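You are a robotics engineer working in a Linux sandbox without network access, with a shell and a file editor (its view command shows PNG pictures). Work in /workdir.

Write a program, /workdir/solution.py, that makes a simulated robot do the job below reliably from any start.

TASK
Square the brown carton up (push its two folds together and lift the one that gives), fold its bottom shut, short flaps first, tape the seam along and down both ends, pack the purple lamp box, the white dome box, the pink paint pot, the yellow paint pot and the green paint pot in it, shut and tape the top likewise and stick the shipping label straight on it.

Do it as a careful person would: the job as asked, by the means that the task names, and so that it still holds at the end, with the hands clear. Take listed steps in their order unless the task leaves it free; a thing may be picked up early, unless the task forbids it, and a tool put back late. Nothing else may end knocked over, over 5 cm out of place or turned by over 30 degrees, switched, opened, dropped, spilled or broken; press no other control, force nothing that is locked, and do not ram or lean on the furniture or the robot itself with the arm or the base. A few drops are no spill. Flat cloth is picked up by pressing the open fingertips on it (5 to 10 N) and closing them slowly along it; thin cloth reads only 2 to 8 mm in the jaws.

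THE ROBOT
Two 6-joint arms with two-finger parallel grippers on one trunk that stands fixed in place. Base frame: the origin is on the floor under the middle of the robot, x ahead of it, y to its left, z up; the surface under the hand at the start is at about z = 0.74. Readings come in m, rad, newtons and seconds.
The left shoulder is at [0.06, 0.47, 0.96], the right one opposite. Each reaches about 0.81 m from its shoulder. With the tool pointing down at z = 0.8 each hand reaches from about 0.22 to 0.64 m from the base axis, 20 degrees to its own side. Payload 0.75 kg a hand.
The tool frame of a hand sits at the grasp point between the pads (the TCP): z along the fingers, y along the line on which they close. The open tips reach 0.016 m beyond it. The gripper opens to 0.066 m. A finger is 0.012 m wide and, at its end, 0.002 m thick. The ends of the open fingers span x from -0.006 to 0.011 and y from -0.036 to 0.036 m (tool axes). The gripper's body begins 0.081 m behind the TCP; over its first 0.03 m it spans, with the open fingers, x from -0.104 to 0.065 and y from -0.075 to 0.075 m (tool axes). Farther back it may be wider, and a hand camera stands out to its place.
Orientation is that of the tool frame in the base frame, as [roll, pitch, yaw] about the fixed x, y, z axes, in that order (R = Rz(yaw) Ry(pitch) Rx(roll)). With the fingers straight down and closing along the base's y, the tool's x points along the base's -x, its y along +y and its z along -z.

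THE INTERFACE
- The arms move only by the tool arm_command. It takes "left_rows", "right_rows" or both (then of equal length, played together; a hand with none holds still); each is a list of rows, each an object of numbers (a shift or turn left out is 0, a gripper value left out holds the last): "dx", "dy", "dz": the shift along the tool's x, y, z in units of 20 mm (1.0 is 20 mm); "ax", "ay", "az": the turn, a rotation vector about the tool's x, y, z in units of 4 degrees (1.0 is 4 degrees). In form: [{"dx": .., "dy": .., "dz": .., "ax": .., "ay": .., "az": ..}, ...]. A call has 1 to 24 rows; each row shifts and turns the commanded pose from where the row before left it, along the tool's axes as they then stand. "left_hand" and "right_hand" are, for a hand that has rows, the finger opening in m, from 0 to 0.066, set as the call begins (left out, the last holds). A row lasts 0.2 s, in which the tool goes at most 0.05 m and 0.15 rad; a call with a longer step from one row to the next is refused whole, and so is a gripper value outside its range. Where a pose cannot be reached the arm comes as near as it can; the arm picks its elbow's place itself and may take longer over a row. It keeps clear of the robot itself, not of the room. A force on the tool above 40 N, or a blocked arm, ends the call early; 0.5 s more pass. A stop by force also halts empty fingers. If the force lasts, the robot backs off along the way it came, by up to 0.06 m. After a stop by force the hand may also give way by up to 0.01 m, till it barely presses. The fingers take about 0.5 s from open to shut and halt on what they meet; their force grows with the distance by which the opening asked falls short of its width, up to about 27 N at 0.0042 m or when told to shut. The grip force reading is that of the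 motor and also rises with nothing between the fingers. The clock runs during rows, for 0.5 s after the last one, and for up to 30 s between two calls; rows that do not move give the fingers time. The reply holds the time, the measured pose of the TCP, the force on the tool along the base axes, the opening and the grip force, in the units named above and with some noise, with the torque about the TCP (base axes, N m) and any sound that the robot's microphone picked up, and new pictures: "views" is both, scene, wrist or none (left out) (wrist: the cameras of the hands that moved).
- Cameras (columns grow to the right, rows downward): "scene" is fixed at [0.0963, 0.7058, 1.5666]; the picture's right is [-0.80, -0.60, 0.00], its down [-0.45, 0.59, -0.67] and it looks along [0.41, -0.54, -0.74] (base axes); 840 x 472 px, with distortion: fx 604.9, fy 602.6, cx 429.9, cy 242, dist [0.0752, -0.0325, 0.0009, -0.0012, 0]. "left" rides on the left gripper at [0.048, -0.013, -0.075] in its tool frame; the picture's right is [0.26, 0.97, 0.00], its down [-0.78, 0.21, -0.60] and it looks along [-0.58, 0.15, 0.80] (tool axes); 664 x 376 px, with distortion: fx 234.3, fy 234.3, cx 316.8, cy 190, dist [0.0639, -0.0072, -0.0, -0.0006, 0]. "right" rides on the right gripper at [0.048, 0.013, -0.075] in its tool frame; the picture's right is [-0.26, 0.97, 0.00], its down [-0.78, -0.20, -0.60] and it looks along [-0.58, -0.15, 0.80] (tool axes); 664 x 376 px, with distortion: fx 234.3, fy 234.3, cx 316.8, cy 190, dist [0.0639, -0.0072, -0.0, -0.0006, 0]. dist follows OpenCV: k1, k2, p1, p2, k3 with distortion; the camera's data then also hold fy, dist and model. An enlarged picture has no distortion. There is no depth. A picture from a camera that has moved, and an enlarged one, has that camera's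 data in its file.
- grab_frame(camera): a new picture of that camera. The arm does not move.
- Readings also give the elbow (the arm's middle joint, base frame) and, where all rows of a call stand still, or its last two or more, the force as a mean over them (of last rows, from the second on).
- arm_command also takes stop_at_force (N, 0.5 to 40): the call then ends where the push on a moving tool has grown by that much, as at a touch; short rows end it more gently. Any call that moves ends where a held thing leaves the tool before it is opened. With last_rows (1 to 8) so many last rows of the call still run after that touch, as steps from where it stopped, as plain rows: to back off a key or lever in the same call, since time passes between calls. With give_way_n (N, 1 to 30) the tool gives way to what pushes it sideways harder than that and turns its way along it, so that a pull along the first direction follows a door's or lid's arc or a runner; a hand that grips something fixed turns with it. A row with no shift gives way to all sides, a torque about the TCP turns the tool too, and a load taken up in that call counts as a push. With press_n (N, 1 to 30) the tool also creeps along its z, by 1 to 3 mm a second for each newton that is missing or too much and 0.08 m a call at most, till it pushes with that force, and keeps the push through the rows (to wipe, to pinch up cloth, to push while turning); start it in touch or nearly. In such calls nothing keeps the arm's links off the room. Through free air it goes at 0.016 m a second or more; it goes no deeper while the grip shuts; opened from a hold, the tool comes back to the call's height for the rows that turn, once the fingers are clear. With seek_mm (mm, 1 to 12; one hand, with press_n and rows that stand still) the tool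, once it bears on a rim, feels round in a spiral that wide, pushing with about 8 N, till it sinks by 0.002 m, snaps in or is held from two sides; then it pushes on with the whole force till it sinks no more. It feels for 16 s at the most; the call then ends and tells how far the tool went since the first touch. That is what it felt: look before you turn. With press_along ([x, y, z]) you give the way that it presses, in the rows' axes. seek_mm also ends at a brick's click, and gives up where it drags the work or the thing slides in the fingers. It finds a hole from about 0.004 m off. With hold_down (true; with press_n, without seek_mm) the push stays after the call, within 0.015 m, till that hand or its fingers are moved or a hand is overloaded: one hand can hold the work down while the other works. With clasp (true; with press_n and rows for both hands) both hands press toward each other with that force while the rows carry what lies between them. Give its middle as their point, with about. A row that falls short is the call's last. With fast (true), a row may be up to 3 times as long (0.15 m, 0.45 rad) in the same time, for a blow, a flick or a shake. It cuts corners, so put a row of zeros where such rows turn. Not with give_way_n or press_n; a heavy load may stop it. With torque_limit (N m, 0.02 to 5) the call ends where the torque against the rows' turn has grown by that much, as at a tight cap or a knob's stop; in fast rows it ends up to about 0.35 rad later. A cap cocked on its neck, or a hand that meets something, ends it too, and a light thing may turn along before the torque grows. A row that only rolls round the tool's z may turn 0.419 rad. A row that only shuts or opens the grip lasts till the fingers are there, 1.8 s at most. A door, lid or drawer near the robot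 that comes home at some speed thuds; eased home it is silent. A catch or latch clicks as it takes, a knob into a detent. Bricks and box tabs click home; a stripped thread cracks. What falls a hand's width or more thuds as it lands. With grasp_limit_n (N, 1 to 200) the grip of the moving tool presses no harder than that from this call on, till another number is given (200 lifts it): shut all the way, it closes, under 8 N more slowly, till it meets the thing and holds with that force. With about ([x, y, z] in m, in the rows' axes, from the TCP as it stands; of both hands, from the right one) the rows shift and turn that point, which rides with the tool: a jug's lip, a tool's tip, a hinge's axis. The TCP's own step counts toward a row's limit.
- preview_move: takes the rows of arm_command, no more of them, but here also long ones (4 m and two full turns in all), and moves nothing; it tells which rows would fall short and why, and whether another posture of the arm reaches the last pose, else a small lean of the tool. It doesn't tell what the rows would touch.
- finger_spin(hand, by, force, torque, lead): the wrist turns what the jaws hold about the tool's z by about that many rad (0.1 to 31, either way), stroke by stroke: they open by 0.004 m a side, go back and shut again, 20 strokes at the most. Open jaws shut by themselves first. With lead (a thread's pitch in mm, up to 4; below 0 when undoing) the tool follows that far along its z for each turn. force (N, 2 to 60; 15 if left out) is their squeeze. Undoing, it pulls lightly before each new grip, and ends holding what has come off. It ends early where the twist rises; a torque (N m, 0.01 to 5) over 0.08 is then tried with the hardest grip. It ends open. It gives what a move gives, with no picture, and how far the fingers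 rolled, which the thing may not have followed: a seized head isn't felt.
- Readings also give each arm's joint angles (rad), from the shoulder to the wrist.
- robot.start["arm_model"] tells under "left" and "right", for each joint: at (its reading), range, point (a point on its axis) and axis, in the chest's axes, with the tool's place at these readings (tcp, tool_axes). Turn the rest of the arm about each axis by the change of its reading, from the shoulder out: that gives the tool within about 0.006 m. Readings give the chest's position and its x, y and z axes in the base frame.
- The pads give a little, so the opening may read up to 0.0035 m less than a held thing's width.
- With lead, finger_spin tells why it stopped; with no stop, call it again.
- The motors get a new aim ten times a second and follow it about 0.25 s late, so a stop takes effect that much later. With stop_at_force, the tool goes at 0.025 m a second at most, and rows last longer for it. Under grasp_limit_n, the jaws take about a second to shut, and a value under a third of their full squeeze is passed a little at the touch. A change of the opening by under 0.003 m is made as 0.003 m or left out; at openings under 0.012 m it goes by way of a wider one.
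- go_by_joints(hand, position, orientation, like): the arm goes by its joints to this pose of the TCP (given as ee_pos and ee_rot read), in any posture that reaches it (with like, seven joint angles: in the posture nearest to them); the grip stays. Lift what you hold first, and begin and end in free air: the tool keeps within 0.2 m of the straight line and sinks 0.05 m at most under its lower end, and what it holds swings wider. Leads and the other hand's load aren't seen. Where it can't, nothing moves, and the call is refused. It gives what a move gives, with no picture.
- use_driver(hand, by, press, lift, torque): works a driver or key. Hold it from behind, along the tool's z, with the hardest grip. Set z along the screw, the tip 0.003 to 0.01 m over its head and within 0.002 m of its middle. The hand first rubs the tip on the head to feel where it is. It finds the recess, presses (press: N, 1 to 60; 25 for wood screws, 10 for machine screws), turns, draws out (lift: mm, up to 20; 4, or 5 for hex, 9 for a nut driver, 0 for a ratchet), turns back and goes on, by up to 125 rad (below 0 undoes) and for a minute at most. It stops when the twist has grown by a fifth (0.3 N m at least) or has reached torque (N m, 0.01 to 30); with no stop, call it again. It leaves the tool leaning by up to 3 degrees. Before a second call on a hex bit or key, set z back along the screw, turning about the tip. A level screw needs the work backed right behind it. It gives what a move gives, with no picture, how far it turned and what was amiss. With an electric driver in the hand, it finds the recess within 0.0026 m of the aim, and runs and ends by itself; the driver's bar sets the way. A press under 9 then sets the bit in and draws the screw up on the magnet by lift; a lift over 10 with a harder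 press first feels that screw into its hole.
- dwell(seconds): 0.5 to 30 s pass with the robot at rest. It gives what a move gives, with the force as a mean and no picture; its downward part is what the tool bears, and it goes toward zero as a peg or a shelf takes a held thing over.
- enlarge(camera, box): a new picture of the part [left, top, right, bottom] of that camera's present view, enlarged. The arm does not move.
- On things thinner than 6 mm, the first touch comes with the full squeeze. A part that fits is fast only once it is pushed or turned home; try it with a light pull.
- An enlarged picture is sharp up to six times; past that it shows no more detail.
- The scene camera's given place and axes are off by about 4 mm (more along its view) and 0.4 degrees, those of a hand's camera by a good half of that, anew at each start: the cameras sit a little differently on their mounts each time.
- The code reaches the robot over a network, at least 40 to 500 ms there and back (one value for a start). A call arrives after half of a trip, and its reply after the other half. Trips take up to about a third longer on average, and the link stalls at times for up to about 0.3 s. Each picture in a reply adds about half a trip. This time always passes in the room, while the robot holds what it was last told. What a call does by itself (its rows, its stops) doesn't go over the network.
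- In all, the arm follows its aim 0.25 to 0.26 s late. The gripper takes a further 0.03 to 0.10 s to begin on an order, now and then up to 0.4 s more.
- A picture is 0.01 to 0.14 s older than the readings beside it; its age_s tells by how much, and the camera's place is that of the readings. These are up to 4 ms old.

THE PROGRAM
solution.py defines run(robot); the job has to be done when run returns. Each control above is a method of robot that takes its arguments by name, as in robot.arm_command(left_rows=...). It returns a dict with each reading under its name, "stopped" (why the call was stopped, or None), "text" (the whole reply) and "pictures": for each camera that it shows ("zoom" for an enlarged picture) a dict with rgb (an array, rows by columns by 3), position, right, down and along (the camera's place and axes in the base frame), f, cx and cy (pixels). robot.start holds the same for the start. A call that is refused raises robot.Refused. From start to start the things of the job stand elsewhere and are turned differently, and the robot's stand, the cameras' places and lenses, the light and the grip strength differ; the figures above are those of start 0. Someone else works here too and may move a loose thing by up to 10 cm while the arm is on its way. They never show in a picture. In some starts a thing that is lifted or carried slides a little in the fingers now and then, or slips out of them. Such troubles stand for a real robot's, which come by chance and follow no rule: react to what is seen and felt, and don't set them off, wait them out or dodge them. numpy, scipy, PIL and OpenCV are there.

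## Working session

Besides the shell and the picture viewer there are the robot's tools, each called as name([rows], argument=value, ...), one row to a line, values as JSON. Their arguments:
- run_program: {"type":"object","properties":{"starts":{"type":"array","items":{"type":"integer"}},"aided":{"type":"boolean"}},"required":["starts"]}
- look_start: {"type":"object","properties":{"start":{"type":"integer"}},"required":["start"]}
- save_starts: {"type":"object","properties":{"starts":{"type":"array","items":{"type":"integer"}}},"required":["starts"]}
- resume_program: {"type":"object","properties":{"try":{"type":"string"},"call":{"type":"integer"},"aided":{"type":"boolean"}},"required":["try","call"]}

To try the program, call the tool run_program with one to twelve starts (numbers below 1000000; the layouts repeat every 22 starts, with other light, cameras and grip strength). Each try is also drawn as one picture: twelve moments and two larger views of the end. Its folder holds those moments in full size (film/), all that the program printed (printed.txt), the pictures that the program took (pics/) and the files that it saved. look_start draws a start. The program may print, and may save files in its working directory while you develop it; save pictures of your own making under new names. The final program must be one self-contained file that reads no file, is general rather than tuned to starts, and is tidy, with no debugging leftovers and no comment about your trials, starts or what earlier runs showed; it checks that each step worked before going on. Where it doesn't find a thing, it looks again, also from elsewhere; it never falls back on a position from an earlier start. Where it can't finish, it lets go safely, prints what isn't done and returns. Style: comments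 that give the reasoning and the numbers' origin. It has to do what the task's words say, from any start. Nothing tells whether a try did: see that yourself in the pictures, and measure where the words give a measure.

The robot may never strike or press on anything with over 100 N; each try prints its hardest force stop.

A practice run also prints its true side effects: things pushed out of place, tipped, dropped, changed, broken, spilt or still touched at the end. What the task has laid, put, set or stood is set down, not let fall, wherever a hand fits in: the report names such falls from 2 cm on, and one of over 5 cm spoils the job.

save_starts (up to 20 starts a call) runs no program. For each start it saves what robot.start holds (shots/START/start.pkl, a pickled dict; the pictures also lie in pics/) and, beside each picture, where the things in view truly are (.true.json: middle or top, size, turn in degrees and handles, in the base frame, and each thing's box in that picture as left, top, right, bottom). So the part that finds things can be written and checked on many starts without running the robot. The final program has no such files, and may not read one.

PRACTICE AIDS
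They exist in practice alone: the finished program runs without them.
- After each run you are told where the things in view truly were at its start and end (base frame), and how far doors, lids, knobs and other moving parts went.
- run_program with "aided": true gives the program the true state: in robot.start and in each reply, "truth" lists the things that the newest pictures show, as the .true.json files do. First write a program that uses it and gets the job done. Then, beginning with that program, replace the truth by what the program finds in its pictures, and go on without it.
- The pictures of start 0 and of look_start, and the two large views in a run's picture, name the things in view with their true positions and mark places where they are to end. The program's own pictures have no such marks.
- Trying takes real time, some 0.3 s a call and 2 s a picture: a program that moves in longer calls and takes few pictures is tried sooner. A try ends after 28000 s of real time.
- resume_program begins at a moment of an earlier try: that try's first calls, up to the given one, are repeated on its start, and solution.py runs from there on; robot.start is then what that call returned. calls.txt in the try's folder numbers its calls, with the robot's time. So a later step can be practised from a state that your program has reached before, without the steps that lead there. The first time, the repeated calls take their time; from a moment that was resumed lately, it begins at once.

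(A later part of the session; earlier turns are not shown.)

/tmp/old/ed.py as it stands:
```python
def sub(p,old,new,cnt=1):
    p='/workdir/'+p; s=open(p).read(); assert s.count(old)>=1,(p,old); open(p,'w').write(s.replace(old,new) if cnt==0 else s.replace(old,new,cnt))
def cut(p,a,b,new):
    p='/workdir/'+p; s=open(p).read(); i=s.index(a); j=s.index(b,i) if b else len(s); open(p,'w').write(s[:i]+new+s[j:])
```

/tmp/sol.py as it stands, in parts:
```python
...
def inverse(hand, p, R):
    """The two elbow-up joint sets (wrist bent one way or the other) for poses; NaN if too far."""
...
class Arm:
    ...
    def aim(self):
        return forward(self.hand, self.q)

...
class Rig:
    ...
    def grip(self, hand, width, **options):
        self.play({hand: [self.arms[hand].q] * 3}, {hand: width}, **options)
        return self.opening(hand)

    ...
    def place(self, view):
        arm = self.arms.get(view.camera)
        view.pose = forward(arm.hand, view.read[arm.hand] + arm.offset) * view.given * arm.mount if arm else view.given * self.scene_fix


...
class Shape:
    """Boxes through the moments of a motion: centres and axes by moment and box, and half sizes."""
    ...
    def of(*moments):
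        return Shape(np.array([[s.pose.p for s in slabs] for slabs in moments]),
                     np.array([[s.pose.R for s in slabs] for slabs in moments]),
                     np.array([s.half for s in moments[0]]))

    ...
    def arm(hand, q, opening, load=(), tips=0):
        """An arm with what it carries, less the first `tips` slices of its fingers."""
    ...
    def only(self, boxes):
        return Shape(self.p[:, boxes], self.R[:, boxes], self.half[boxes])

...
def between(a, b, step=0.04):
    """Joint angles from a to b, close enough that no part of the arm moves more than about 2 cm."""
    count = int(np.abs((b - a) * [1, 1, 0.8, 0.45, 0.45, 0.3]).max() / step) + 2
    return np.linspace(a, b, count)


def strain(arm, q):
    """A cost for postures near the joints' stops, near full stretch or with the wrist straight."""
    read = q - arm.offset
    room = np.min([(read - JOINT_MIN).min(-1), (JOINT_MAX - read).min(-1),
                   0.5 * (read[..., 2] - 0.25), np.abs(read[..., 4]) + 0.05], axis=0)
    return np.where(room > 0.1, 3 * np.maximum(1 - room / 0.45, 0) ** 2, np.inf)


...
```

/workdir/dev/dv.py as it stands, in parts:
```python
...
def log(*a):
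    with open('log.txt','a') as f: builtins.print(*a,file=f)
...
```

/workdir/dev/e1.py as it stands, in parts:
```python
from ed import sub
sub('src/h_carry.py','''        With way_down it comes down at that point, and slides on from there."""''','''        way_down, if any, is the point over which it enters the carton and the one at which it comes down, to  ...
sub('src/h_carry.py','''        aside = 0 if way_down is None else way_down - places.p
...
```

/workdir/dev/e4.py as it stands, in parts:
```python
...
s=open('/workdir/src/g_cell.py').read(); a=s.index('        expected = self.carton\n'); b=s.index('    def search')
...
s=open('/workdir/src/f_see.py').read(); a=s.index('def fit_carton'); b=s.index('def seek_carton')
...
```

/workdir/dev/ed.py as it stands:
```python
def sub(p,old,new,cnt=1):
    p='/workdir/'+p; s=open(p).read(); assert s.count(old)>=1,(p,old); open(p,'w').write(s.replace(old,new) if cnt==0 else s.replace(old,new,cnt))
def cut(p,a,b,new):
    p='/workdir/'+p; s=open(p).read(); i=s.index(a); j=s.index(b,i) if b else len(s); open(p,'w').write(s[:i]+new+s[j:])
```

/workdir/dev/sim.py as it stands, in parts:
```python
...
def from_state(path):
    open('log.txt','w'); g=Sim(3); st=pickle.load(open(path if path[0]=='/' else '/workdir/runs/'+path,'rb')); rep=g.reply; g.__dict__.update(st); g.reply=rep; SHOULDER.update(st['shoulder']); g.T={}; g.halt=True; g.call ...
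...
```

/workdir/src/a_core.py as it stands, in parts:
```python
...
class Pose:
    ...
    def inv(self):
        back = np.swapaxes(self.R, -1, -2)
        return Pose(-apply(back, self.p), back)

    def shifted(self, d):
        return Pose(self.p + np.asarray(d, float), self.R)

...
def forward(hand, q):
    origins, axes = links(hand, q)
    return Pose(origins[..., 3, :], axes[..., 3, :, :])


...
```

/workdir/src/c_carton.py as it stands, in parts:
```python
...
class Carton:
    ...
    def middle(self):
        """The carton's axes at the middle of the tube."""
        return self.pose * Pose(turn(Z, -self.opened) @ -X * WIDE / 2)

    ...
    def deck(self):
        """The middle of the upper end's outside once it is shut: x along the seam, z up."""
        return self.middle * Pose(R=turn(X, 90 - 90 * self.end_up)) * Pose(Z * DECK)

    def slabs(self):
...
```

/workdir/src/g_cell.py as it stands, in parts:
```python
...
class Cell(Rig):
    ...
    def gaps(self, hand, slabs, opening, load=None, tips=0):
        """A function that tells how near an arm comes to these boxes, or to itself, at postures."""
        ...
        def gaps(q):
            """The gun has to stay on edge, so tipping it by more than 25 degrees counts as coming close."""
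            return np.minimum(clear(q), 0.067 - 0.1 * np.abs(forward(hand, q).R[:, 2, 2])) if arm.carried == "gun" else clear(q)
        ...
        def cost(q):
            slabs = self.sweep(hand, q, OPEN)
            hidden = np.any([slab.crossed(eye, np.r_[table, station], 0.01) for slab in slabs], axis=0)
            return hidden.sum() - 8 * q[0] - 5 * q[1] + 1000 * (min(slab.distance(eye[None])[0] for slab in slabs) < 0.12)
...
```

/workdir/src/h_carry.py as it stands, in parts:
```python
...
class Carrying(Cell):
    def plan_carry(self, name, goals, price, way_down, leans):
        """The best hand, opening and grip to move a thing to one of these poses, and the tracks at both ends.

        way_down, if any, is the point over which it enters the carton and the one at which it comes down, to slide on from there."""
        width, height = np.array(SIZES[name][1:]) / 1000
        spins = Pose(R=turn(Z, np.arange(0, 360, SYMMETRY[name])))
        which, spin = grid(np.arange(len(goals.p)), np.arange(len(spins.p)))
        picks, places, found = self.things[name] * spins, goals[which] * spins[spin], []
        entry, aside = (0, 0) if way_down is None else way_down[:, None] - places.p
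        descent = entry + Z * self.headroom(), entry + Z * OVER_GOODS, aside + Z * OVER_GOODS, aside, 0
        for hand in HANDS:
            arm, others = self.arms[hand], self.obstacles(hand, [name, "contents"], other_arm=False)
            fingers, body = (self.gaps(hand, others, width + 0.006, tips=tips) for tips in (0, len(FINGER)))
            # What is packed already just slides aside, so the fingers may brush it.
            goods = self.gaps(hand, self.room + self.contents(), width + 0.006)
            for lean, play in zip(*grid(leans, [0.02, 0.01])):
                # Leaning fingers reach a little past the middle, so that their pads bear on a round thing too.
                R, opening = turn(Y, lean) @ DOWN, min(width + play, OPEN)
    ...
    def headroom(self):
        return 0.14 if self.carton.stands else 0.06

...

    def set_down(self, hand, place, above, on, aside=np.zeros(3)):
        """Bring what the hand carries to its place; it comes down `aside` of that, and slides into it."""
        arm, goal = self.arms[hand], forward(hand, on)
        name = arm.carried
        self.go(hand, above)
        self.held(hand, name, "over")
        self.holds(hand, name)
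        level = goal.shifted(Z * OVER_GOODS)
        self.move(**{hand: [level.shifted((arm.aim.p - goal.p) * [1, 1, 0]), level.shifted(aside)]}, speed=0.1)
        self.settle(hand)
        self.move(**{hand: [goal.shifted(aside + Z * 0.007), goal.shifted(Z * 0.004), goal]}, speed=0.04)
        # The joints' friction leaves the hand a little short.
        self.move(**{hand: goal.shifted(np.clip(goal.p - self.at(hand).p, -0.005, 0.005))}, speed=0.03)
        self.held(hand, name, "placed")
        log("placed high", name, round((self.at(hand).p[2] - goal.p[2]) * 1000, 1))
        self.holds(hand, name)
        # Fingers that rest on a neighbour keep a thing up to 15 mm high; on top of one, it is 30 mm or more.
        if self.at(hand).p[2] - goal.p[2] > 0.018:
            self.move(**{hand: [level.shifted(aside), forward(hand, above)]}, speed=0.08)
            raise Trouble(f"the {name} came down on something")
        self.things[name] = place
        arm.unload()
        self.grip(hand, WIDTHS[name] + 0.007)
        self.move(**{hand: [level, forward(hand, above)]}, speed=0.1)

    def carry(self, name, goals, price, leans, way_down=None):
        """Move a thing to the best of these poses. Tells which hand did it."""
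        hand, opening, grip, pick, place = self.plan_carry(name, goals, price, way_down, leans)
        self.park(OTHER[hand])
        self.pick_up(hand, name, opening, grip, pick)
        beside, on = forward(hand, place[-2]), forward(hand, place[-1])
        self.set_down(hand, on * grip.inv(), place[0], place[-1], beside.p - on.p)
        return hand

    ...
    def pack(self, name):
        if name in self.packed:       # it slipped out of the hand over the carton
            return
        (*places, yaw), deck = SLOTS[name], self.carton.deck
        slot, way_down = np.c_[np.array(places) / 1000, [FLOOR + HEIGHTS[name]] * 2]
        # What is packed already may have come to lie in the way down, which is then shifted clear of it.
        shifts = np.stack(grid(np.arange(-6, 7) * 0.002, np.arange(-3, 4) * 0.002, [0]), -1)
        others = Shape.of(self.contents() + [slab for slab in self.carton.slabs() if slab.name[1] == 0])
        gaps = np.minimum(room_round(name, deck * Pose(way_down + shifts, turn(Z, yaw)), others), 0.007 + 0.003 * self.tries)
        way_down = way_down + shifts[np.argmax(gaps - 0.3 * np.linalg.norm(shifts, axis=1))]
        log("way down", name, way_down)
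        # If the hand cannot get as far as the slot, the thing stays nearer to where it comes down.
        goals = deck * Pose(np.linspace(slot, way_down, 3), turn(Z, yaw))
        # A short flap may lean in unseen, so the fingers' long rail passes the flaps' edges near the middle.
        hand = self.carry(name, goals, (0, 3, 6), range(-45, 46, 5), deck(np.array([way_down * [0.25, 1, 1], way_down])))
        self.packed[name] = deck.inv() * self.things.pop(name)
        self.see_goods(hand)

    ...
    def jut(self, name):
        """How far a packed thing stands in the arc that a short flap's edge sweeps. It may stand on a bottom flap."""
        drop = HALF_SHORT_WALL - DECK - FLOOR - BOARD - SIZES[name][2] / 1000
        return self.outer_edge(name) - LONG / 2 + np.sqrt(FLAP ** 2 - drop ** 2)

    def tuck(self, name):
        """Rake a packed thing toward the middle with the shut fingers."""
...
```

```bash
cd /workdir/dev && cat > e2.py <<'E'
from ed import sub
sub('src/h_carry.py','''descent = entry + Z * self.headroom(), entry''','''descent = aside + Z * self.headroom(), entry''')
sub('src/h_carry.py','''    def set_down(self, hand, place, above, on, aside=np.zeros(3)):
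        """Bring what the hand carries to its place; it comes down `aside` of that, and slides into it."""''','''    def set_down(self, hand, place, above, on, entry=0.0, aside=0.0):
        """Bring what the hand carries to its place. It sinks toward `entry`, comes down at `aside`, both shifts from there, and slides in."""''')
sub('src/h_carry.py','''[level.shifted((arm.aim.p - goal.p) * [1, 1, 0]), level.shifted(aside)]''','''[level.shifted(entry), level.shifted(aside)]''')
sub('src/h_carry.py','''        beside, on = forward(hand, place[-2]), forward(hand, place[-1])
        self.set_down(hand, on * grip.inv(), place[0], place[-1], beside.p - on.p)''','''        shifts = [(forward(hand, q).p - forward(hand, place[-1]).p) * [1, 1, 0] for q in place[1:3]]
        self.set_down(hand, forward(hand, place[-1]) * grip.inv(), place[0], place[-1], *shifts)''')
sub('src/h_carry.py','''way_down, if any, is the point over which it enters the carton and the one at which it comes down, to slide on from there."""''','''way_down, if any, is the point toward which it enters the carton and the one at which it comes down, to slide on from there."""''')
sub('src/h_carry.py','''[0.25, 1, 1]''','''[0.2, 1, 1]''')
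E
PYTHONPATH=. python e2.py; grep -n "def shifted" -A3 ../src/a_core.py; (python t_green.py pink,yellow,green 0 > /tmp/a0.txt & python t_green.py pink,yellow,green 1 > /tmp/a1.txt; wait); sort /tmp/a0.txt /tmp/a1.txt
```

```text
116:    def shifted(self, d):
117-        return Pose(self.p + np.asarray(d, float), self.R)
118-
119-    def turned(self, axis, degrees, about=None):
green 099_start37 left wd [37. 44.] z [ 0.04  0.5  -0.87] x [-0.08 -0.86 -0.5 ] l1:7=28 r1:7=44 f1:10=44 b1:12=25 | l1:7=8 r1:7=44 f1:10=15 b1:18=27 | 3.7
green 099_start40 left wd [35. 44.] z [ 0.03  0.34 -0.94] x [-0.08 -0.94 -0.34] l1:7=33 r1:7=46 f1:0=50 b1:16=26 | l1:7=8 r1:7=46 f1:10=33 b1:8=18 | 4.0
green 099_start41 left wd [35. 42.] z [ 0.03  0.34 -0.94] x [-0.08 -0.94 -0.34] l1:7=33 r1:7=46 f1:0=50 b1:18=28 | l1:7=8 r1:7=46 f1:10=33 b1:8=24 | 4.3
green 099_start44 left wd [39. 42.] z [ 0.06  0.34 -0.94] x [-0.16 -0.93 -0.34] l1:7=33 r1:7=43 f1:0=50 b1:18=24 | l1:7=6 r1:7=43 f1:10=32 b1:24=20 | 4.2
green 099_start46 left wd [35. 42.] z [ 0.    0.26 -0.97] x [-0.   -0.97 -0.26] l1:7=26 r1:7=50 f1:0=50 b1:17=30 | l1:7=7 r1:7=50 f1:10=44 b1:8=14 | 4.1
green 099_start51 left wd [37. 40.] z [ 0.04  0.42 -0.91] x [-0.08 -0.9  -0.42] l1:7=30 r1:7=45 f1:10=48 b1:16=29 | l1:7=7 r1:7=45 f1:10=24 b1:24=30 | 3.9
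green 100_start43 left wd [33. 44.] z [-0.    0.34 -0.94] x [-0.   -0.94 -0.34] l1:7=26 r1:7=49 f1:0=50 b1:17=29 | l1:7=9 r1:7=49 f1:10=35 b1:8=24 | 3.8
green 100_start45 left wd [35. 48.] z [ 0.06  0.34 -0.94] x [-0.16 -0.93 -0.34] l1:7=34 r1:7=42 f1:0=50 b1:18=19 | l1:7=10 r1:7=42 f1:10=32 b1:24=15 | 4.2
green 100_start47 left wd [35. 44.] z [-0.    0.42 -0.91] x [ 0.   -0.91 -0.42] l1:7=24 r1:7=50 f1:0=50 b1:16=28 | l1:7=7 r1:7=50 f1:10=26 b1:18=30 | 2.8
green 100_start48 left wd [41. 46.] z [ 0.12  0.32 -0.94] x [-0.32 -0.88 -0.34] l1:7=35 r1:7=38 f1:0=50 b1:16=17 | l1:7=9 r1:7=38 f1:10=32 b1:24=10 | 3.6
green 100_start49 left wd [39. 48.] z [ 0.09  0.24 -0.97] x [-0.33 -0.91 -0.26] l1:7=33 r1:7=41 f1:0=50 b1:18=14 | l1:7=8 r1:7=41 f1:10=40 b1:24=3 | 4.2
green 100_start50 left wd [35. 44.] z [-0.    0.34 -0.94] x [-0.   -0.94 -0.34] l1:7=25 r1:7=50 f1:0=50 b1:15=29 | l1:7=7 r1:7=50 f1:10=35 b1:8=22 | 3.0
green 100_start53 left wd [35. 44.] z [ 0.03  0.34 -0.94] x [-0.08 -0.94 -0.34] l1:7=33 r1:7=46 f1:0=50 b1:16=26 | l1:7=8 r1:7=46 f1:10=33 b1:8=20 | 3.5
green 100_start54 neither hand can move the green
green 100_start55 left wd [35. 44.] z [ 0.04  0.42 -0.91] x [-0.08 -0.9  -0.42] l1:7=31 r1:7=45 f1:0=50 b1:16=25 | l1:7=9 r1:7=45 f1:10=24 b1:18=25 | 4.5
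green 100_start57 left wd [37. 46.] z [ 0.07  0.42 -0.91] x [-0.16 -0.89 -0.42] l1:7=35 r1:7=40 f1:0=50 b1:14=22 | l1:7=9 r1:7=40 f1:10=23 b1:24=22 | 3.9
green 100_start58 left wd [35. 42.] z [ 0.    0.26 -0.97] x [-0.   -0.97 -0.26] l1:7=27 r1:7=50 f1:0=50 b1:18=29 | l1:7=7 r1:7=50 f1:10=44 b1:24=25 | 2.9
green 102_start80 left wd [35. 46.] z [ 0.    0.26 -0.97] x [-0.   -0.97 -0.26] l1:7=25 r1:7=50 f1:0=50 b1:20=24 | l1:7=8 r1:7=50 f1:10=44 b1:24=21 | 3.2
pink 099_start37 left wd [-23.  53.] z [-0.17  0.47 -0.87] x [ 0.3  -0.81 -0.5 ] l1:7=27 r1:7=43 f1:0=50 b1:15=11 | l1:7=27 r1:7=31 f1:10=27 b1:23=4 | 2.5
pink 099_start40 left wd [-23.  53.] z [-0.17  0.47 -0.87] x [ 0.3  -0.81 -0.5 ] l1:7=27 r1:7=43 f1:0=50 b1:15=11 | l1:7=27 r1:7=31 f1:10=27 b1:23=4 | 2.5
pink 099_start41 left wd [-23.  53.] z [-0.17  0.47 -0.87] x [ 0.3  -0.81 -0.5 ] l1:7=27 r1:7=43 f1:0=50 b1:11=11 | l1:7=27 r1:7=31 f1:10=27 b1:23=4 | 2.6
pink 099_start44 left wd [-23.  53.] z [-0.17  0.47 -0.87] x [ 0.3  -0.81 -0.5 ] l1:7=27 r1:7=43 f1:0=50 b1:13=11 | l1:7=27 r1:7=31 f1:10=27 b1:23=4 | 2.4
pink 099_start46 left wd [-23.  53.] z [-0.17  0.47 -0.87] x [ 0.3  -0.81 -0.5 ] l1:7=27 r1:7=43 f1:0=50 b1:15=12 | l1:7=27 r1:7=31 f1:10=27 b1:23=4 | 2.4
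pink 099_start51 left wd [-23.  53.] z [-0.17  0.47 -0.87] x [ 0.3  -0.81 -0.5 ] l1:7=27 r1:7=43 f1:0=50 b1:15=12 | l1:7=27 r1:7=31 f1:10=27 b1:23=4 | 2.2
pink 100_start43 left wd [-23.  55.] z [-0.17  0.47 -0.87] x [ 0.3  -0.81 -0.5 ] l1:7=27 r1:7=43 f1:0=50 b1:15=10 | l1:7=27 r1:7=31 f1:10=28 b1:23=4 | 2.3
pink 100_start45 left wd [-23.  53.] z [-0.17  0.47 -0.87] x [ 0.3  -0.81 -0.5 ] l1:7=27 r1:7=43 f1:0=50 b1:13=11 | l1:7=27 r1:7=31 f1:10=27 b1:23=5 | 2.5
pink 100_start47 left wd [-23.  55.] z [-0.24  0.52 -0.82] x [ 0.35 -0.74 -0.57] l1:7=21 r1:7=49 f1:10=46 b1:15=8 | l1:4=14 r1:7=39 f1:10=25 b1:23=5 | 1.7
pink 100_start48 left wd [-23.  53.] z [-0.17  0.47 -0.87] x [ 0.3  -0.81 -0.5 ] l1:7=27 r1:7=43 f1:0=50 b1:15=11 | l1:7=27 r1:7=31 f1:10=27 b1:23=4 | 2.2
pink 100_start49 left wd [-23.  53.] z [-0.17  0.47 -0.87] x [ 0.3  -0.81 -0.5 ] l1:7=27 r1:7=43 f1:0=50 b1:15=12 | l1:7=27 r1:7=31 f1:10=27 b1:23=4 | 2.6
pink 100_start50 left wd [-23.  55.] z [-0.24  0.52 -0.82] x [ 0.35 -0.74 -0.57] l1:7=21 r1:7=49 f1:10=46 b1:15=8 | l1:4=14 r1:7=39 f1:10=26 b1:23=5 | 2.0
pink 100_start53 left wd [-23.  55.] z [-0.17  0.47 -0.87] x [ 0.3  -0.81 -0.5 ] l1:7=27 r1:7=43 f1:0=50 b1:13=10 | l1:7=27 r1:7=31 f1:10=28 b1:23=4 | 2.1
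pink 100_start54 left wd [-23.  53.] z [-0.25  0.43 -0.87] x [ 0.43 -0.75 -0.5 ] l1:7=21 r1:7=49 f1:0=50 b1:15=7 | l1:4=18 r1:7=40 f1:10=30 b1:23=-4 | 1.7
pink 100_start55 left wd [-23.  53.] z [-0.17  0.47 -0.87] x [ 0.3  -0.81 -0.5 ] l1:7=27 r1:7=43 f1:0=50 b1:15=11 | l1:7=27 r1:7=31 f1:10=27 b1:23=5 | 2.5
pink 100_start57 left wd [-23.  53.] z [-0.17  0.47 -0.87] x [ 0.3  -0.81 -0.5 ] l1:7=27 r1:7=43 f1:0=50 b1:15=12 | l1:7=27 r1:7=31 f1:10=27 b1:23=4 | 2.3
pink 100_start58 left wd [-23.  55.] z [-0.24  0.52 -0.82] x [ 0.35 -0.74 -0.57] l1:7=21 r1:7=50 f1:10=46 b1:11=8 | l1:4=15 r1:7=39 f1:10=25 b1:23=5 | 1.8
pink 102_start80 left wd [-23.  53.] z [-0.24  0.52 -0.82] x [ 0.35 -0.74 -0.57] l1:7=21 r1:7=49 f1:10=44 b1:15=12 | l1:4=15 r1:7=39 f1:10=24 b1:23=6 | 2.0
yellow 099_start37 left wd [22.  1.] z [-0.1  -0.14 -0.98] x [ 0.56  0.81 -0.17] l1:7=31 r1:0=50 f1:0=50 b1:21=39 | l1:7=14 r1:0=50 f1:24=26 b1:10=11 | 4.6
yellow 099_start40 left wd [22.  1.] z [-0.1  -0.14 -0.98] x [ 0.56  0.81 -0.17] l1:7=31 r1:0=50 f1:0=50 b1:21=39 | l1:7=14 r1:0=50 f1:8=25 b1:10=11 | 4.6
yellow 099_start41 left wd [22.  1.] z [-0.1  -0.14 -0.98] x [ 0.56  0.81 -0.17] l1:7=31 r1:0=50 f1:0=50 b1:21=39 | l1:7=14 r1:0=50 f1:24=26 b1:10=11 | 4.0
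yellow 099_start44 left wd [22.  1.] z [ 0.   -0.17 -0.98] x [ 0.    0.98 -0.17] l1:7=32 r1:7=47 f1:0=50 b1:10=46 | l1:7=20 r1:7=47 f1:8=16 b1:10=13 | 3.9
yellow 099_start46 left wd [22.  1.] z [-0.09 -0.15 -0.98] x [ 0.49  0.85 -0.17] l1:7=30 r1:0=50 f1:0=50 b1:21=40 | l1:7=13 r1:0=50 f1:8=17 b1:10=10 | 4.2
yellow 099_start51 left wd [22.  1.] z [-0.1  -0.14 -0.98] x [ 0.56  0.81 -0.17] l1:7=31 r1:0=50 f1:0=50 b1:21=39 | l1:7=14 r1:0=50 f1:8=24 b1:10=11 | 4.4
yellow 100_start43 left wd [22.  1.] z [-0.05 -0.07 -1.  ] x [ 0.57  0.82 -0.09] l1:7=34 r1:8=40 f1:20=45 b1:21=42 | l1:7=20 r1:8=40 f1:8=14 b1:10=18 | 3.9
yellow 100_start45 left wd [22.  5.] z [-0.    0.09 -1.  ] x [-0.   -1.   -0.09] l1:7=37 r1:7=47 f1:0=50 b1:0=50 | l1:7=21 r1:7=47 f1:10=14 b1:8=20 | 4.0
yellow 100_start47 left wd [24.  5.] z [-0.1  -0.14 -0.98] x [ 0.56  0.81 -0.17] l1:7=30 r1:0=50 f1:0=50 b1:21=36 | l1:7=12 r1:0=50 f1:8=23 b1:10=7 | 3.4
yellow 100_start48 left wd [24.  3.] z [-0.1  -0.14 -0.98] x [ 0.56  0.81 -0.17] l1:7=30 r1:0=50 f1:0=50 b1:21=37 | l1:7=12 r1:0=50 f1:8=25 b1:10=9 | 4.3
yellow 100_start49 left wd [22.  7.] z [-0.    0.09 -1.  ] x [ 0.   -1.   -0.09] l1:7=37 r1:7=47 f1:0=50 b1:8=47 | l1:7=21 r1:7=47 f1:10=14 b1:8=13 | 4.0
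yellow 100_start50 left wd [22.  1.] z [-0.09 -0.15 -0.98] x [ 0.49  0.85 -0.17] l1:7=29 r1:0=50 f1:0=50 b1:21=41 | l1:7=13 r1:0=50 f1:8=24 b1:10=10 | 3.2
yellow 100_start53 left wd [22.  1.] z [-0.09 -0.15 -0.98] x [ 0.49  0.85 -0.17] l1:7=30 r1:0=50 f1:0=50 b1:21=41 | l1:7=13 r1:0=50 f1:8=20 b1:10=10 | 4.0
yellow 100_start54 left wd [22.  5.] z [-0.18 -0.18 -0.97] x [ 0.68  0.68 -0.26] l1:7=31 r1:0=50 f1:0=50 b1:21=30 | l1:7=11 r1:0=50 f1:24=24 b1:7=6 | 3.0
yellow 100_start55 left wd [22.  7.] z [ 0. -0. -1.] x [-0. -1.  0.] l1:7=32 r1:7=47 f1:0=50 b1:0=50 | l1:7=20 r1:7=47 f1:10=23 b1:8=10 | 4.2
yellow 100_start57 left wd [22.  5.] z [-0.    0.09 -1.  ] x [-0.   -1.   -0.09] l1:7=37 r1:7=47 f1:0=50 b1:8=42 | l1:7=21 r1:7=47 f1:10=14 b1:8=11 | 4.1
yellow 100_start58 left wd [22.  1.] z [-0.1  -0.14 -0.98] x [ 0.56  0.81 -0.17] l1:7=31 r1:0=50 f1:0=50 b1:21=37 | l1:7=14 r1:0=50 f1:8=25 b1:10=12 | 3.5
yellow 102_start80 left wd [22.  7.] z [-0.04 -0.08 -1.  ] x [-0.42 -0.9   0.09] l1:7=28 r1:0=50 f1:0=50 b1:22=33 | l1:7=14 r1:0=50 f1:10=26 b1:8=18 | 3.8
```

```bash
cd /workdir/dev && cat > t_54.py <<'E'
from sim import *
d='/workdir/runs/100_start54'; L=[l for l in open(d+'/log.txt') if l.startswith('SAVED packgreen')]
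g=from_state(d+'/c%s.pkl'%L[-1].split()[-1]); print(g.things['green'].p,g.carton.deck.p,g.carton.flaps,g.leeway)
print(''.join(l for l in open(d+'/log.txt') if 'carry green' in l))
bt=dv.best_track
def spy(arm,poses,cost,price=0.0,near=None):
    q=inverse(arm.hand,poses.p,poses.R); q=q.reshape(-1,*q.shape[2:]); s=strain(arm,q)
    if arm.hand=='left':
        ok=np.isfinite(s).all(1); print(poses.p.shape,'strain ok per step',np.isfinite(s).sum(0),'all',ok.sum(),'clear',[int(np.isfinite(cost(q[ok,k],k)).sum()) if ok.any() else 0 for k in range(q.shape[1])])
    return bt(arm,poses,cost,price,near)
dv.best_track=spy
try: g.pack('green')
except Trouble as e: print(e)
E
python t_54.py | awk 'NR%2==0 || NR<12' | cut -c1-200 | head -70
```

```text
[0.4856 0.4304 0.76  ] [ 0.4429 -0.0065  0.846 ] {('front', -1): 90.0, ('front', 1): np.float64(-41.81869104683541), ('left', -1): 90.0, ('left', 1): 0.0, ('back', -1): 90.0, ('back', 1): np.float64(-
  carry green left -40 0.0 6.94
  carry green left -40 0.0 6.94
  carry green left -35 0.0 6.87
  carry green left -35 0.0 6.87
  carry green left -30 0.0 6.86
  carry green left -30 0.0 6.86
  carry green left -25 0.0 6.91
  carry green left -25 0.0 6.91
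  carry green left -20 0.0 6.79
  carry green left -20 0.0 6.79
  carry green left -15 0.0 7.05
  carry green left 10 0.0 10.3

(216, 5, 3) strain ok per step [201 180 201 189 181] all 175 clear [175, 30, 0, 0, 0]
(216, 5, 3) strain ok per step [201 180 201 189 181] all 175 clear [175, 30, 0, 0, 0]
(216, 5, 3) strain ok per step [195 174 207 195 191] all 171 clear [171, 36, 0, 0, 6]
(216, 5, 3) strain ok per step [195 174 207 195 191] all 171 clear [171, 36, 0, 0, 6]
(216, 5, 3) strain ok per step [195 171 210 201 193] all 171 clear [171, 54, 0, 0, 8]
(216, 5, 3) strain ok per step [195 171 210 201 193] all 171 clear [171, 54, 0, 0, 8]
(216, 5, 3) strain ok per step [189 168 213 201 193] all 165 clear [165, 87, 0, 0, 8]
(216, 5, 3) strain ok per step [189 168 213 201 193] all 165 clear [165, 87, 0, 0, 8]
(216, 5, 3) strain ok per step [183 159 213 201 189] all 159 clear [159, 87, 0, 0, 12]
(216, 5, 3) strain ok per step [183 159 213 201 189] all 159 clear [159, 87, 0, 0, 12]
(216, 5, 3) strain ok per step [168 147 207 201 190] all 144 clear [144, 90, 0, 0, 16]
(216, 5, 3) strain ok per step [168 147 207 201 190] all 144 clear [144, 90, 0, 0, 16]
(216, 5, 3) strain ok per step [150 120 204 192 176] all 120 clear [120, 108, 0, 0, 17]
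(216, 5, 3) strain ok per step [150 120 204 192 176] all 120 clear [120, 108, 0, 0, 17]
(216, 5, 3) strain ok per step [ 93  72 147 144 128] all 72 clear [72, 72, 48, 0, 0]
(216, 5, 3) strain ok per step [ 93  72 147 144 128] all 72 clear [72, 72, 48, 0, 0]
(216, 5, 3) strain ok per step [ 69   0 183 156 125] all 0 clear [0, 0, 0, 0, 0]
(216, 5, 3) strain ok per step [ 69   0 183 156 125] all 0 clear [0, 0, 0, 0, 0]
(216, 5, 3) strain ok per step [  0   0 204 204 136] all 0 clear [0, 0, 0, 0, 0]
(216, 5, 3) strain ok per step [  0   0 204 204 136] all 0 clear [0, 0, 0, 0, 0]
(216, 5, 3) strain ok per step [ 75  42 135 123 103] all 42 clear [42, 9, 0, 0, 0]
(216, 5, 3) strain ok per step [ 75  42 135 123 103] all 42 clear [42, 9, 0, 0, 0]
(216, 5, 3) strain ok per step [ 87  66 126 126 112] all 66 clear [66, 18, 0, 0, 6]
(216, 5, 3) strain ok per step [ 87  66 126 126 112] all 66 clear [66, 18, 0, 0, 6]
(216, 5, 3) strain ok per step [138 108 189 183 167] all 108 clear [108, 33, 3, 0, 0]
(216, 5, 3) strain ok per step [138 108 189 183 167] all 108 clear [108, 33, 3, 0, 0]
(216, 5, 3) strain ok per step [165 144 192 192 182] all 141 clear [141, 36, 0, 0, 0]
(216, 5, 3) strain ok per step [165 144 192 192 182] all 141 clear [141, 36, 0, 0, 0]
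(216, 5, 3) strain ok per step [174 156 201 189 181] all 150 clear [150, 36, 0, 0, 0]
(216, 5, 3) strain ok per step [174 156 201 189 181] all 150 clear [150, 36, 0, 0, 0]
(216, 5, 3) strain ok per step [183 162 201 189 183] all 159 clear [159, 0, 0, 0, 0]
(216, 5, 3) strain ok per step [183 162 201 189 183] all 159 clear [159, 0, 0, 0, 0]
(216, 5, 3) strain ok per step [189 168 201 192 186] all 165 clear [165, 0, 0, 0, 0]
(216, 5, 3) strain ok per step [189 168 201 192 186] all 165 clear [165, 0, 0, 0, 0]
(216, 5, 3) strain ok per step [192 174 204 195 189] all 168 clear [138, 0, 0, 0, 0]
(216, 5, 3) strain ok per step [192 174 204 195 189] all 168 clear [138, 0, 0, 0, 0]
(216, 5, 3) strain ok per step [198 180 198 192 183] all 171 clear [135, 0, 0, 0, 0]
(216, 5, 3) strain ok per step [198 180 198 192 183] all 171 clear [135, 0, 0, 0, 0]
```

```bash
cd /workdir/dev && cat > e3.py <<'E'
from ed import sub
sub('src/h_carry.py','''        # A short flap may lean in unseen, so the fingers' long rail passes the flaps' edges near the middle.
        hand = self.carry(name, goals, (0, 3, 6), range(-45, 46, 5), deck(np.array([way_down * [0.2, 1, 1], way_down])))
''','''        # A short flap may lean in by 10 mm unseen, so the fingers' long rail passes the flaps' edges near the middle.
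        entry = np.r_[np.sign(way_down[0]) * (0.012 + self.leeway), way_down[1:]]
        hand = self.carry(name, goals, (0, 3, 6), range(-45, 46, 5), deck(np.array([entry, way_down])))
''')
E
PYTHONPATH=. python e3.py; (python t_green.py green 0 > /tmp/a0.txt & python t_green.py green 1 > /tmp/a1.txt; wait); sort /tmp/a0.txt /tmp/a1.txt; cat t_all.py; python - <<'E'
import pickle
L=pickle.load(open('/workdir/st/layouts.pkl','rb')); print(len(L))
E
```

```text
green 099_start37 left wd [37. 44.] z [ 0.06  0.34 -0.94] x [-0.16 -0.93 -0.34] l1:7=30 r1:7=47 f1:0=50 b1:16=23 | l1:7=8 r1:7=47 f1:10=32 b1:24=18 | 4.1
green 099_start40 left wd [35. 44.] z [ 0.03  0.34 -0.94] x [-0.08 -0.94 -0.34] l1:7=29 r1:0=50 f1:0=50 b1:16=26 | l1:7=8 r1:0=50 f1:10=33 b1:8=18 | 4.2
green 099_start41 left wd [35. 42.] z [ 0.03  0.34 -0.94] x [-0.08 -0.94 -0.34] l1:7=29 r1:0=50 f1:0=50 b1:16=27 | l1:7=8 r1:0=50 f1:10=33 b1:8=24 | 4.3
green 099_start44 left wd [39. 42.] z [ 0.06  0.34 -0.94] x [-0.16 -0.93 -0.34] l1:7=29 r1:7=47 f1:0=50 b1:18=24 | l1:7=6 r1:7=47 f1:10=32 b1:24=20 | 4.0
green 099_start46 left wd [35. 42.] z [ 0.    0.26 -0.97] x [-0.   -0.97 -0.26] l1:7=24 r1:0=50 f1:0=50 b1:18=30 | l1:7=7 r1:0=50 f1:10=44 b1:8=14 | 4.1
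green 099_start51 left wd [37. 40.] z [ 0.04  0.42 -0.91] x [-0.08 -0.9  -0.42] l1:7=28 r1:7=49 f1:10=48 b1:12=30 | l1:7=7 r1:7=49 f1:10=24 b1:24=30 | 3.8
green 100_start43 left wd [33. 44.] z [-0.    0.26 -0.97] x [-0.   -0.97 -0.26] l1:7=24 r1:0=50 f1:0=50 b1:17=28 | l1:7=9 r1:0=50 f1:10=44 b1:8=11 | 4.1
green 100_start45 left wd [35. 48.] z [ 0.07  0.25 -0.97] x [-0.25 -0.93 -0.26] l1:7=29 r1:7=47 f1:0=50 b1:18=15 | l1:7=10 r1:7=47 f1:10=40 b1:24=7 | 4.1
green 100_start47 left wd [35. 44.] z [ 0.    0.34 -0.94] x [ 0.   -0.94 -0.34] l1:7=23 r1:0=50 f1:0=50 b1:15=28 | l1:7=7 r1:0=50 f1:10=35 b1:8=23 | 2.9
green 100_start48 left wd [41. 46.] z [ 0.12  0.32 -0.94] x [-0.32 -0.88 -0.34] l1:7=33 r1:7=42 f1:0=50 b1:16=17 | l1:7=9 r1:7=42 f1:10=32 b1:24=10 | 3.5
green 100_start49 left wd [39. 48.] z [ 0.09  0.24 -0.97] x [-0.33 -0.91 -0.26] l1:7=30 r1:7=45 f1:0=50 b1:18=14 | l1:7=8 r1:7=45 f1:10=40 b1:24=3 | 4.0
green 100_start50 left wd [35. 44.] z [ 0.03  0.34 -0.94] x [-0.08 -0.94 -0.34] l1:7=29 r1:0=50 f1:0=50 b1:16=26 | l1:7=8 r1:0=50 f1:10=33 b1:8=21 | 2.8
green 100_start53 left wd [35. 44.] z [ 0.03  0.34 -0.94] x [-0.08 -0.94 -0.34] l1:7=29 r1:0=50 f1:0=50 b1:16=26 | l1:7=8 r1:0=50 f1:10=33 b1:8=20 | 3.5
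green 100_start54 left wd [37. 46.] z [-0.    0.34 -0.94] x [-0.   -0.94 -0.34] l1:7=22 r1:0=50 f1:0=50 b1:15=27 | l1:7=5 r1:0=50 f1:10=35 b1:8=19 | 2.4
green 100_start55 left wd [35. 44.] z [ 0.04  0.42 -0.91] x [-0.08 -0.9  -0.42] l1:7=29 r1:7=50 f1:0=50 b1:18=25 | l1:7=9 r1:7=50 f1:10=24 b1:18=25 | 4.5
green 100_start57 left wd [37. 46.] z [ 0.07  0.42 -0.91] x [-0.16 -0.89 -0.42] l1:7=31 r1:7=45 f1:0=50 b1:16=22 | l1:7=9 r1:7=45 f1:10=23 b1:24=22 | 4.2
green 100_start58 left wd [35. 42.] z [ 0.    0.26 -0.97] x [-0.   -0.97 -0.26] l1:7=24 r1:0=50 f1:0=50 b1:18=29 | l1:7=7 r1:0=50 f1:10=44 b1:24=25 | 3.2
green 102_start80 left wd [35. 46.] z [ 0.    0.09 -1.  ] x [-0.    1.    0.09] l1:7=24 r1:0=50 f1:0=50 b1:19=25 | l1:7=8 r1:0=50 f1:8=18 b1:10=15 | 3.5
from sim import *
import faulthandler; faulthandler.dump_traceback_later(int(os.environ.get("TO",500)),exit=True)
import traceback
os.makedirs(f'/tmp/dry/{os.getpid()}',exist_ok=True); os.chdir(f'/tmp/dry/{os.getpid()}')
ks=[int(a) for a in sys.argv[1:]] or range(20)
for k in ks:
    open('log.txt','w'); g=Sim(k); t0=time.time(); msg='ok'
    try: work(g)
    except (RuntimeError,Trouble) as e: msg=f'step {g.k} '+[l for l in open('log.txt') if l.startswith('TROUBLE')][-1].strip()
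    L=open('log.txt').read(); open(f'/tmp/dry/log{k}.txt','w').write(L); L=L.splitlines()
    pickle.dump((g.trail,g.edge),open(f'/tmp/dry/trail{k}.pkl','wb'))
    print(k,msg,g.n,'calls',round(g.rows*0.2),'s',f'{time.time()-t0:.0f}s',[l.split()[1] for l in L if l.startswith('clear')],
      'stand',[l.split()[1][0]+l.split()[2][:4] for l in L if l.startswith('stand')],'lay',[l.split()[2][0]+l.split()[3][:4] for l in L if l.startswith('lay down')],
      'flap',[round(float(l.split()[3])) for l in L if l.startswith('flap')],'hold',[round(float(l.split()[1])) for l in L if l.startswith('hold')],flush=True)
20
```

```bash
cd /workdir/dev && cat > e4.py <<'E'
from ed import sub
sub('src/h_carry.py','''        entry = np.r_[np.sign(way_down[0]) * (0.012 + self.leeway), way_down[1:]]
''','''        entry = np.r_[np.clip(way_down[0], -0.012 - self.leeway, 0.012 + self.leeway), way_down[1:]]
''')
E
PYTHONPATH=. python e4.py; cat > t_tuck.py <<'E'
from sim import *
for d in ['099_start37','100_start54','100_start47','100_start49'][int(sys.argv[1])::2]:
  d='/workdir/runs/'+d; L=[l for l in open(d+'/log.txt') if l.startswith('SAVED make_way')]
  for name,x in (('green',0.028),('green',0.04),('yellow',0.03),('dome',0.034),('pink',-0.03),('pink',-0.045),('lamp',-0.045)):
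    g=from_state(d+'/c%s.pkl'%L[-1].split()[-1]); g.packed[name].p[0]=x; got=[]
    bt=dv.best_track
    def spy(arm,*a,**k):
        r=bt(arm,*a,**k); got.append((r[2],arm.hand,r[1])); return r
    dv.best_track=spy; t0=time.time(); g.leeway=0
    try: j=g.jut(name); g.tuck(name)
    except Trouble as e: print(d[-11:],name,x,e); continue
    finally: dv.best_track=bt
    c,hand,tr=min(got,key=lambda f:f[0]); S={s.name:s for s in g.carton.slabs()}; o=[]
    for seg in (tr[:2],tr[1:]):
        sh=Shape.arm(hand,np.concatenate([between(a,b,0.01) for a,b in zip(seg,seg[1:])]),0.0)
        for k in [('left',1),('right',1),('front',1),('back',1)]:
            G=[sh.only([i]).gaps(Shape.of([S[k]])).min() for i in range(len(sh.half))]; o.append(f'{k[0][0]}{k[1]}:{np.argmin(G)}={min(G)*1000:.0f}')
        o.append('|')
    P=g.carton.deck.inv()*forward(hand,tr[2])
    print(d[-11:],name,x,f'jut={j*1000:.0f}',hand,round(c,1),'z',np.round(P.R[:,2],2),'x',np.round(P.R[:,0],2),' '.join(o),round(time.time()-t0,1))
E
(python t_tuck.py 0 > /tmp/a0.txt & python t_tuck.py 1 > /tmp/a1.txt; wait); cat /tmp/a0.txt /tmp/a1.txt; grep -c "^tuck" ../runs/099_*/log.txt ../runs/100_*/log.txt | tr '\n' ' '
```

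```text
099_start37 green 0.028 jut=1 left 2.3 z [ 0.26  0.26 -0.93] x [ 0.97 -0.03  0.26] l1:10=9 r1:8=40 f1:7=30 b1:7=34 | l1:10=9 r1:8=29 f1:7=21 b1:7=14 | 2.0
099_start37 green 0.04 jut=13 right 3.8 z [ 0.49  0.25 -0.83] x [ 0.85 -0.31  0.41] l1:10=11 r1:8=27 f1:7=27 b1:8=19 | l1:10=11 r1:8=9 f1:7=18 b1:7=9 | 2.0
099_start37 yellow 0.03 jut=3 right 1.2 z [ 0.34 -0.09 -0.94] x [0.94 0.02 0.34] l1:10=15 r1:8=32 f1:7=32 b1:7=26 | l1:10=15 r1:8=19 f1:7=12 b1:7=11 | 1.7
099_start37 dome 0.034 jut=11 right 2.6 z [ 0.41 -0.41 -0.82] x [0.91 0.09 0.41] l1:10=9 r1:8=32 f1:22=19 b1:7=32 | l1:10=9 r1:8=13 f1:7=9 b1:7=23 | 1.8
099_start37 pink -0.03 jut=3 left 3.1 z [-0.48  0.4  -0.78] x [ 0.12 -0.85 -0.51] l1:4=39 r1:7=10 f1:10=49 b1:21=12 | l1:4=12 r1:7=10 f1:10=36 b1:23=10 | 1.9
099_start37 pink -0.045 jut=18 left 5.5 z [-0.48  0.4  -0.78] x [-0.87 -0.34  0.36] l1:8=32 r1:10=7 f1:7=32 b1:22=13 | l1:4=8 r1:10=7 f1:7=22 b1:8=5 | 2.6
099_start37 lamp -0.045 jut=7 right 2.7 z [-0.42 -0.25 -0.87] x [-0.91  0.06  0.42] l1:8=36 r1:10=8 f1:7=30 b1:7=16 | l1:8=21 r1:10=8 f1:7=10 b1:7=8 | 1.2
100_start47 green 0.028 jut=1 right 4.5 z [ 0.42  0.17 -0.89] x [-0.49  0.87 -0.06] l1:7=8 r1:0=50 f1:8=28 b1:22=25 | l1:7=8 r1:5=49 f1:8=9 b1:10=6 | 1.7
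100_start47 green 0.04 jut=13 right 10.7 z [ 0.5   0.17 -0.85] x [-0.47  0.88 -0.11] l1:7=0 r1:0=50 f1:8=28 b1:10=23 | l1:7=0 r1:5=35 f1:8=8 b1:10=3 | 1.7
100_start47 yellow 0.03 jut=3 right 2.0 z [ 0.34 -0.17 -0.92] x [0.69 0.72 0.12] l1:7=8 r1:8=49 f1:8=34 b1:7=20 | l1:7=8 r1:8=34 f1:8=14 b1:7=10 | 1.6
100_start47 dome 0.034 jut=11 right 2.8 z [ 0.41 -0.41 -0.82] x [0.91 0.09 0.41] l1:10=9 r1:8=32 f1:22=22 b1:7=29 | l1:10=9 r1:8=13 f1:7=10 b1:7=21 | 1.7
100_start47 pink -0.03 jut=3 left 5.7 z [-0.48  0.4  -0.78] x [ 0.12 -0.85 -0.51] l1:4=31 r1:7=10 f1:0=50 b1:21=11 | l1:4=6 r1:7=10 f1:10=37 b1:23=9 | 1.7
100_start47 pink -0.045 the pink cannot be reached in the carton
100_start47 lamp -0.045 jut=7 right 3.4 z [-0.56 -0.32 -0.76] x [ 0.11  0.88 -0.46] l1:4=41 r1:7=9 f1:7=36 b1:10=21 | l1:5=16 r1:7=9 f1:8=17 b1:10=12 | 1.6
100_start54 green 0.028 jut=1 left 8.2 z [ 0.17  0.26 -0.95] x [ 0.98 -0.02  0.17] l1:10=2 r1:0=50 f1:7=33 b1:21=32 | l1:10=2 r1:8=40 f1:7=24 b1:7=14 | 1.6
100_start54 green 0.04 the green cannot be reached in the carton
100_start54 yellow 0.03 jut=3 right 2.5 z [ 0.34 -0.17 -0.92] x [0.69 0.72 0.12] l1:7=8 r1:8=49 f1:8=36 b1:7=21 | l1:7=8 r1:8=34 f1:8=15 b1:7=12 | 1.5
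100_start54 dome 0.034 jut=11 right 3.3 z [ 0.41 -0.41 -0.82] x [0.91 0.09 0.41] l1:10=9 r1:8=32 f1:22=20 b1:7=30 | l1:10=9 r1:8=13 f1:7=11 b1:7=22 | 1.4
100_start54 pink -0.03 the pink cannot be reached in the carton
100_start54 pink -0.045 the pink cannot be reached in the carton
100_start54 lamp -0.045 jut=9 right 3.9 z [-0.48 -0.4  -0.78] x [-0.69  0.72  0.06] l1:8=43 r1:10=8 f1:8=33 b1:7=8 | l1:5=22 r1:10=8 f1:8=13 b1:7=8 | 1.8
100_start49 green 0.028 jut=1 right 2.0 z [ 0.34  0.25 -0.91] x [ 0.94 -0.04  0.34] l1:10=13 r1:8=34 f1:7=29 b1:23=31 | l1:10=13 r1:8=22 f1:7=21 b1:7=11 | 1.9
100_start49 green 0.04 jut=13 right 3.2 z [ 0.49  0.25 -0.83] x [ 0.85 -0.31  0.41] l1:10=11 r1:8=28 f1:7=28 b1:8=18 | l1:10=11 r1:8=9 f1:7=19 b1:7=9 | 2.1
100_start49 yellow 0.03 jut=3 right 1.0 z [ 0.34 -0.09 -0.94] x [0.94 0.02 0.34] l1:10=15 r1:8=32 f1:7=27 b1:7=27 | l1:10=15 r1:8=19 f1:7=11 b1:7=11 | 1.6
100_start49 dome 0.034 jut=10 right 2.8 z [ 0.4  -0.48 -0.78] x [0.91 0.11 0.4 ] l1:10=9 r1:8=32 f1:16=20 b1:7=22 | l1:10=9 r1:8=14 f1:7=14 b1:7=16 | 1.9
100_start49 pink -0.03 jut=3 left 2.8 z [-0.41  0.41 -0.82] x [-0.91 -0.09  0.41] l1:8=26 r1:10=17 f1:7=29 b1:22=22 | l1:8=13 r1:10=17 f1:7=20 b1:7=12 | 1.9
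100_start49 pink -0.045 jut=18 left 5.6 z [-0.48  0.4  -0.78] x [-0.87 -0.34  0.36] l1:8=32 r1:10=7 f1:7=28 b1:22=16 | l1:4=6 r1:10=7 f1:7=17 b1:8=9 | 2.6
100_start49 lamp -0.045 jut=8 right 3.0 z [-0.48 -0.4  -0.78] x [-0.69  0.72  0.06] l1:8=42 r1:10=9 f1:8=26 b1:7=10 | l1:5=22 r1:10=9 f1:8=9 b1:7=10 | 2.0
../runs/099_start37/log.txt:2 ../runs/099_start40/log.txt:1 ../runs/099_start41/log.txt:0 ../runs/099_start44/log.txt:0 ../runs/099_start46/log.txt:1 ../runs/099_start51/log.txt:0 ../runs/100_start43/log.txt:1 ../runs/100_start45/log.txt:3 ../runs/100_start47/log.txt:1 ../runs/100_start48/log.txt:5 ../runs/100_start49/log.txt:2 ../runs/100_start50/log.txt:1 ../runs/100_start52/log.txt:0 ../runs/100_start53/log.txt:1 ../runs/100_start54/log.txt:0 ../runs/100_start55/log.txt:5 ../runs/100_start57/log.txt:1 ../runs/100_start58/log.txt:1 
```

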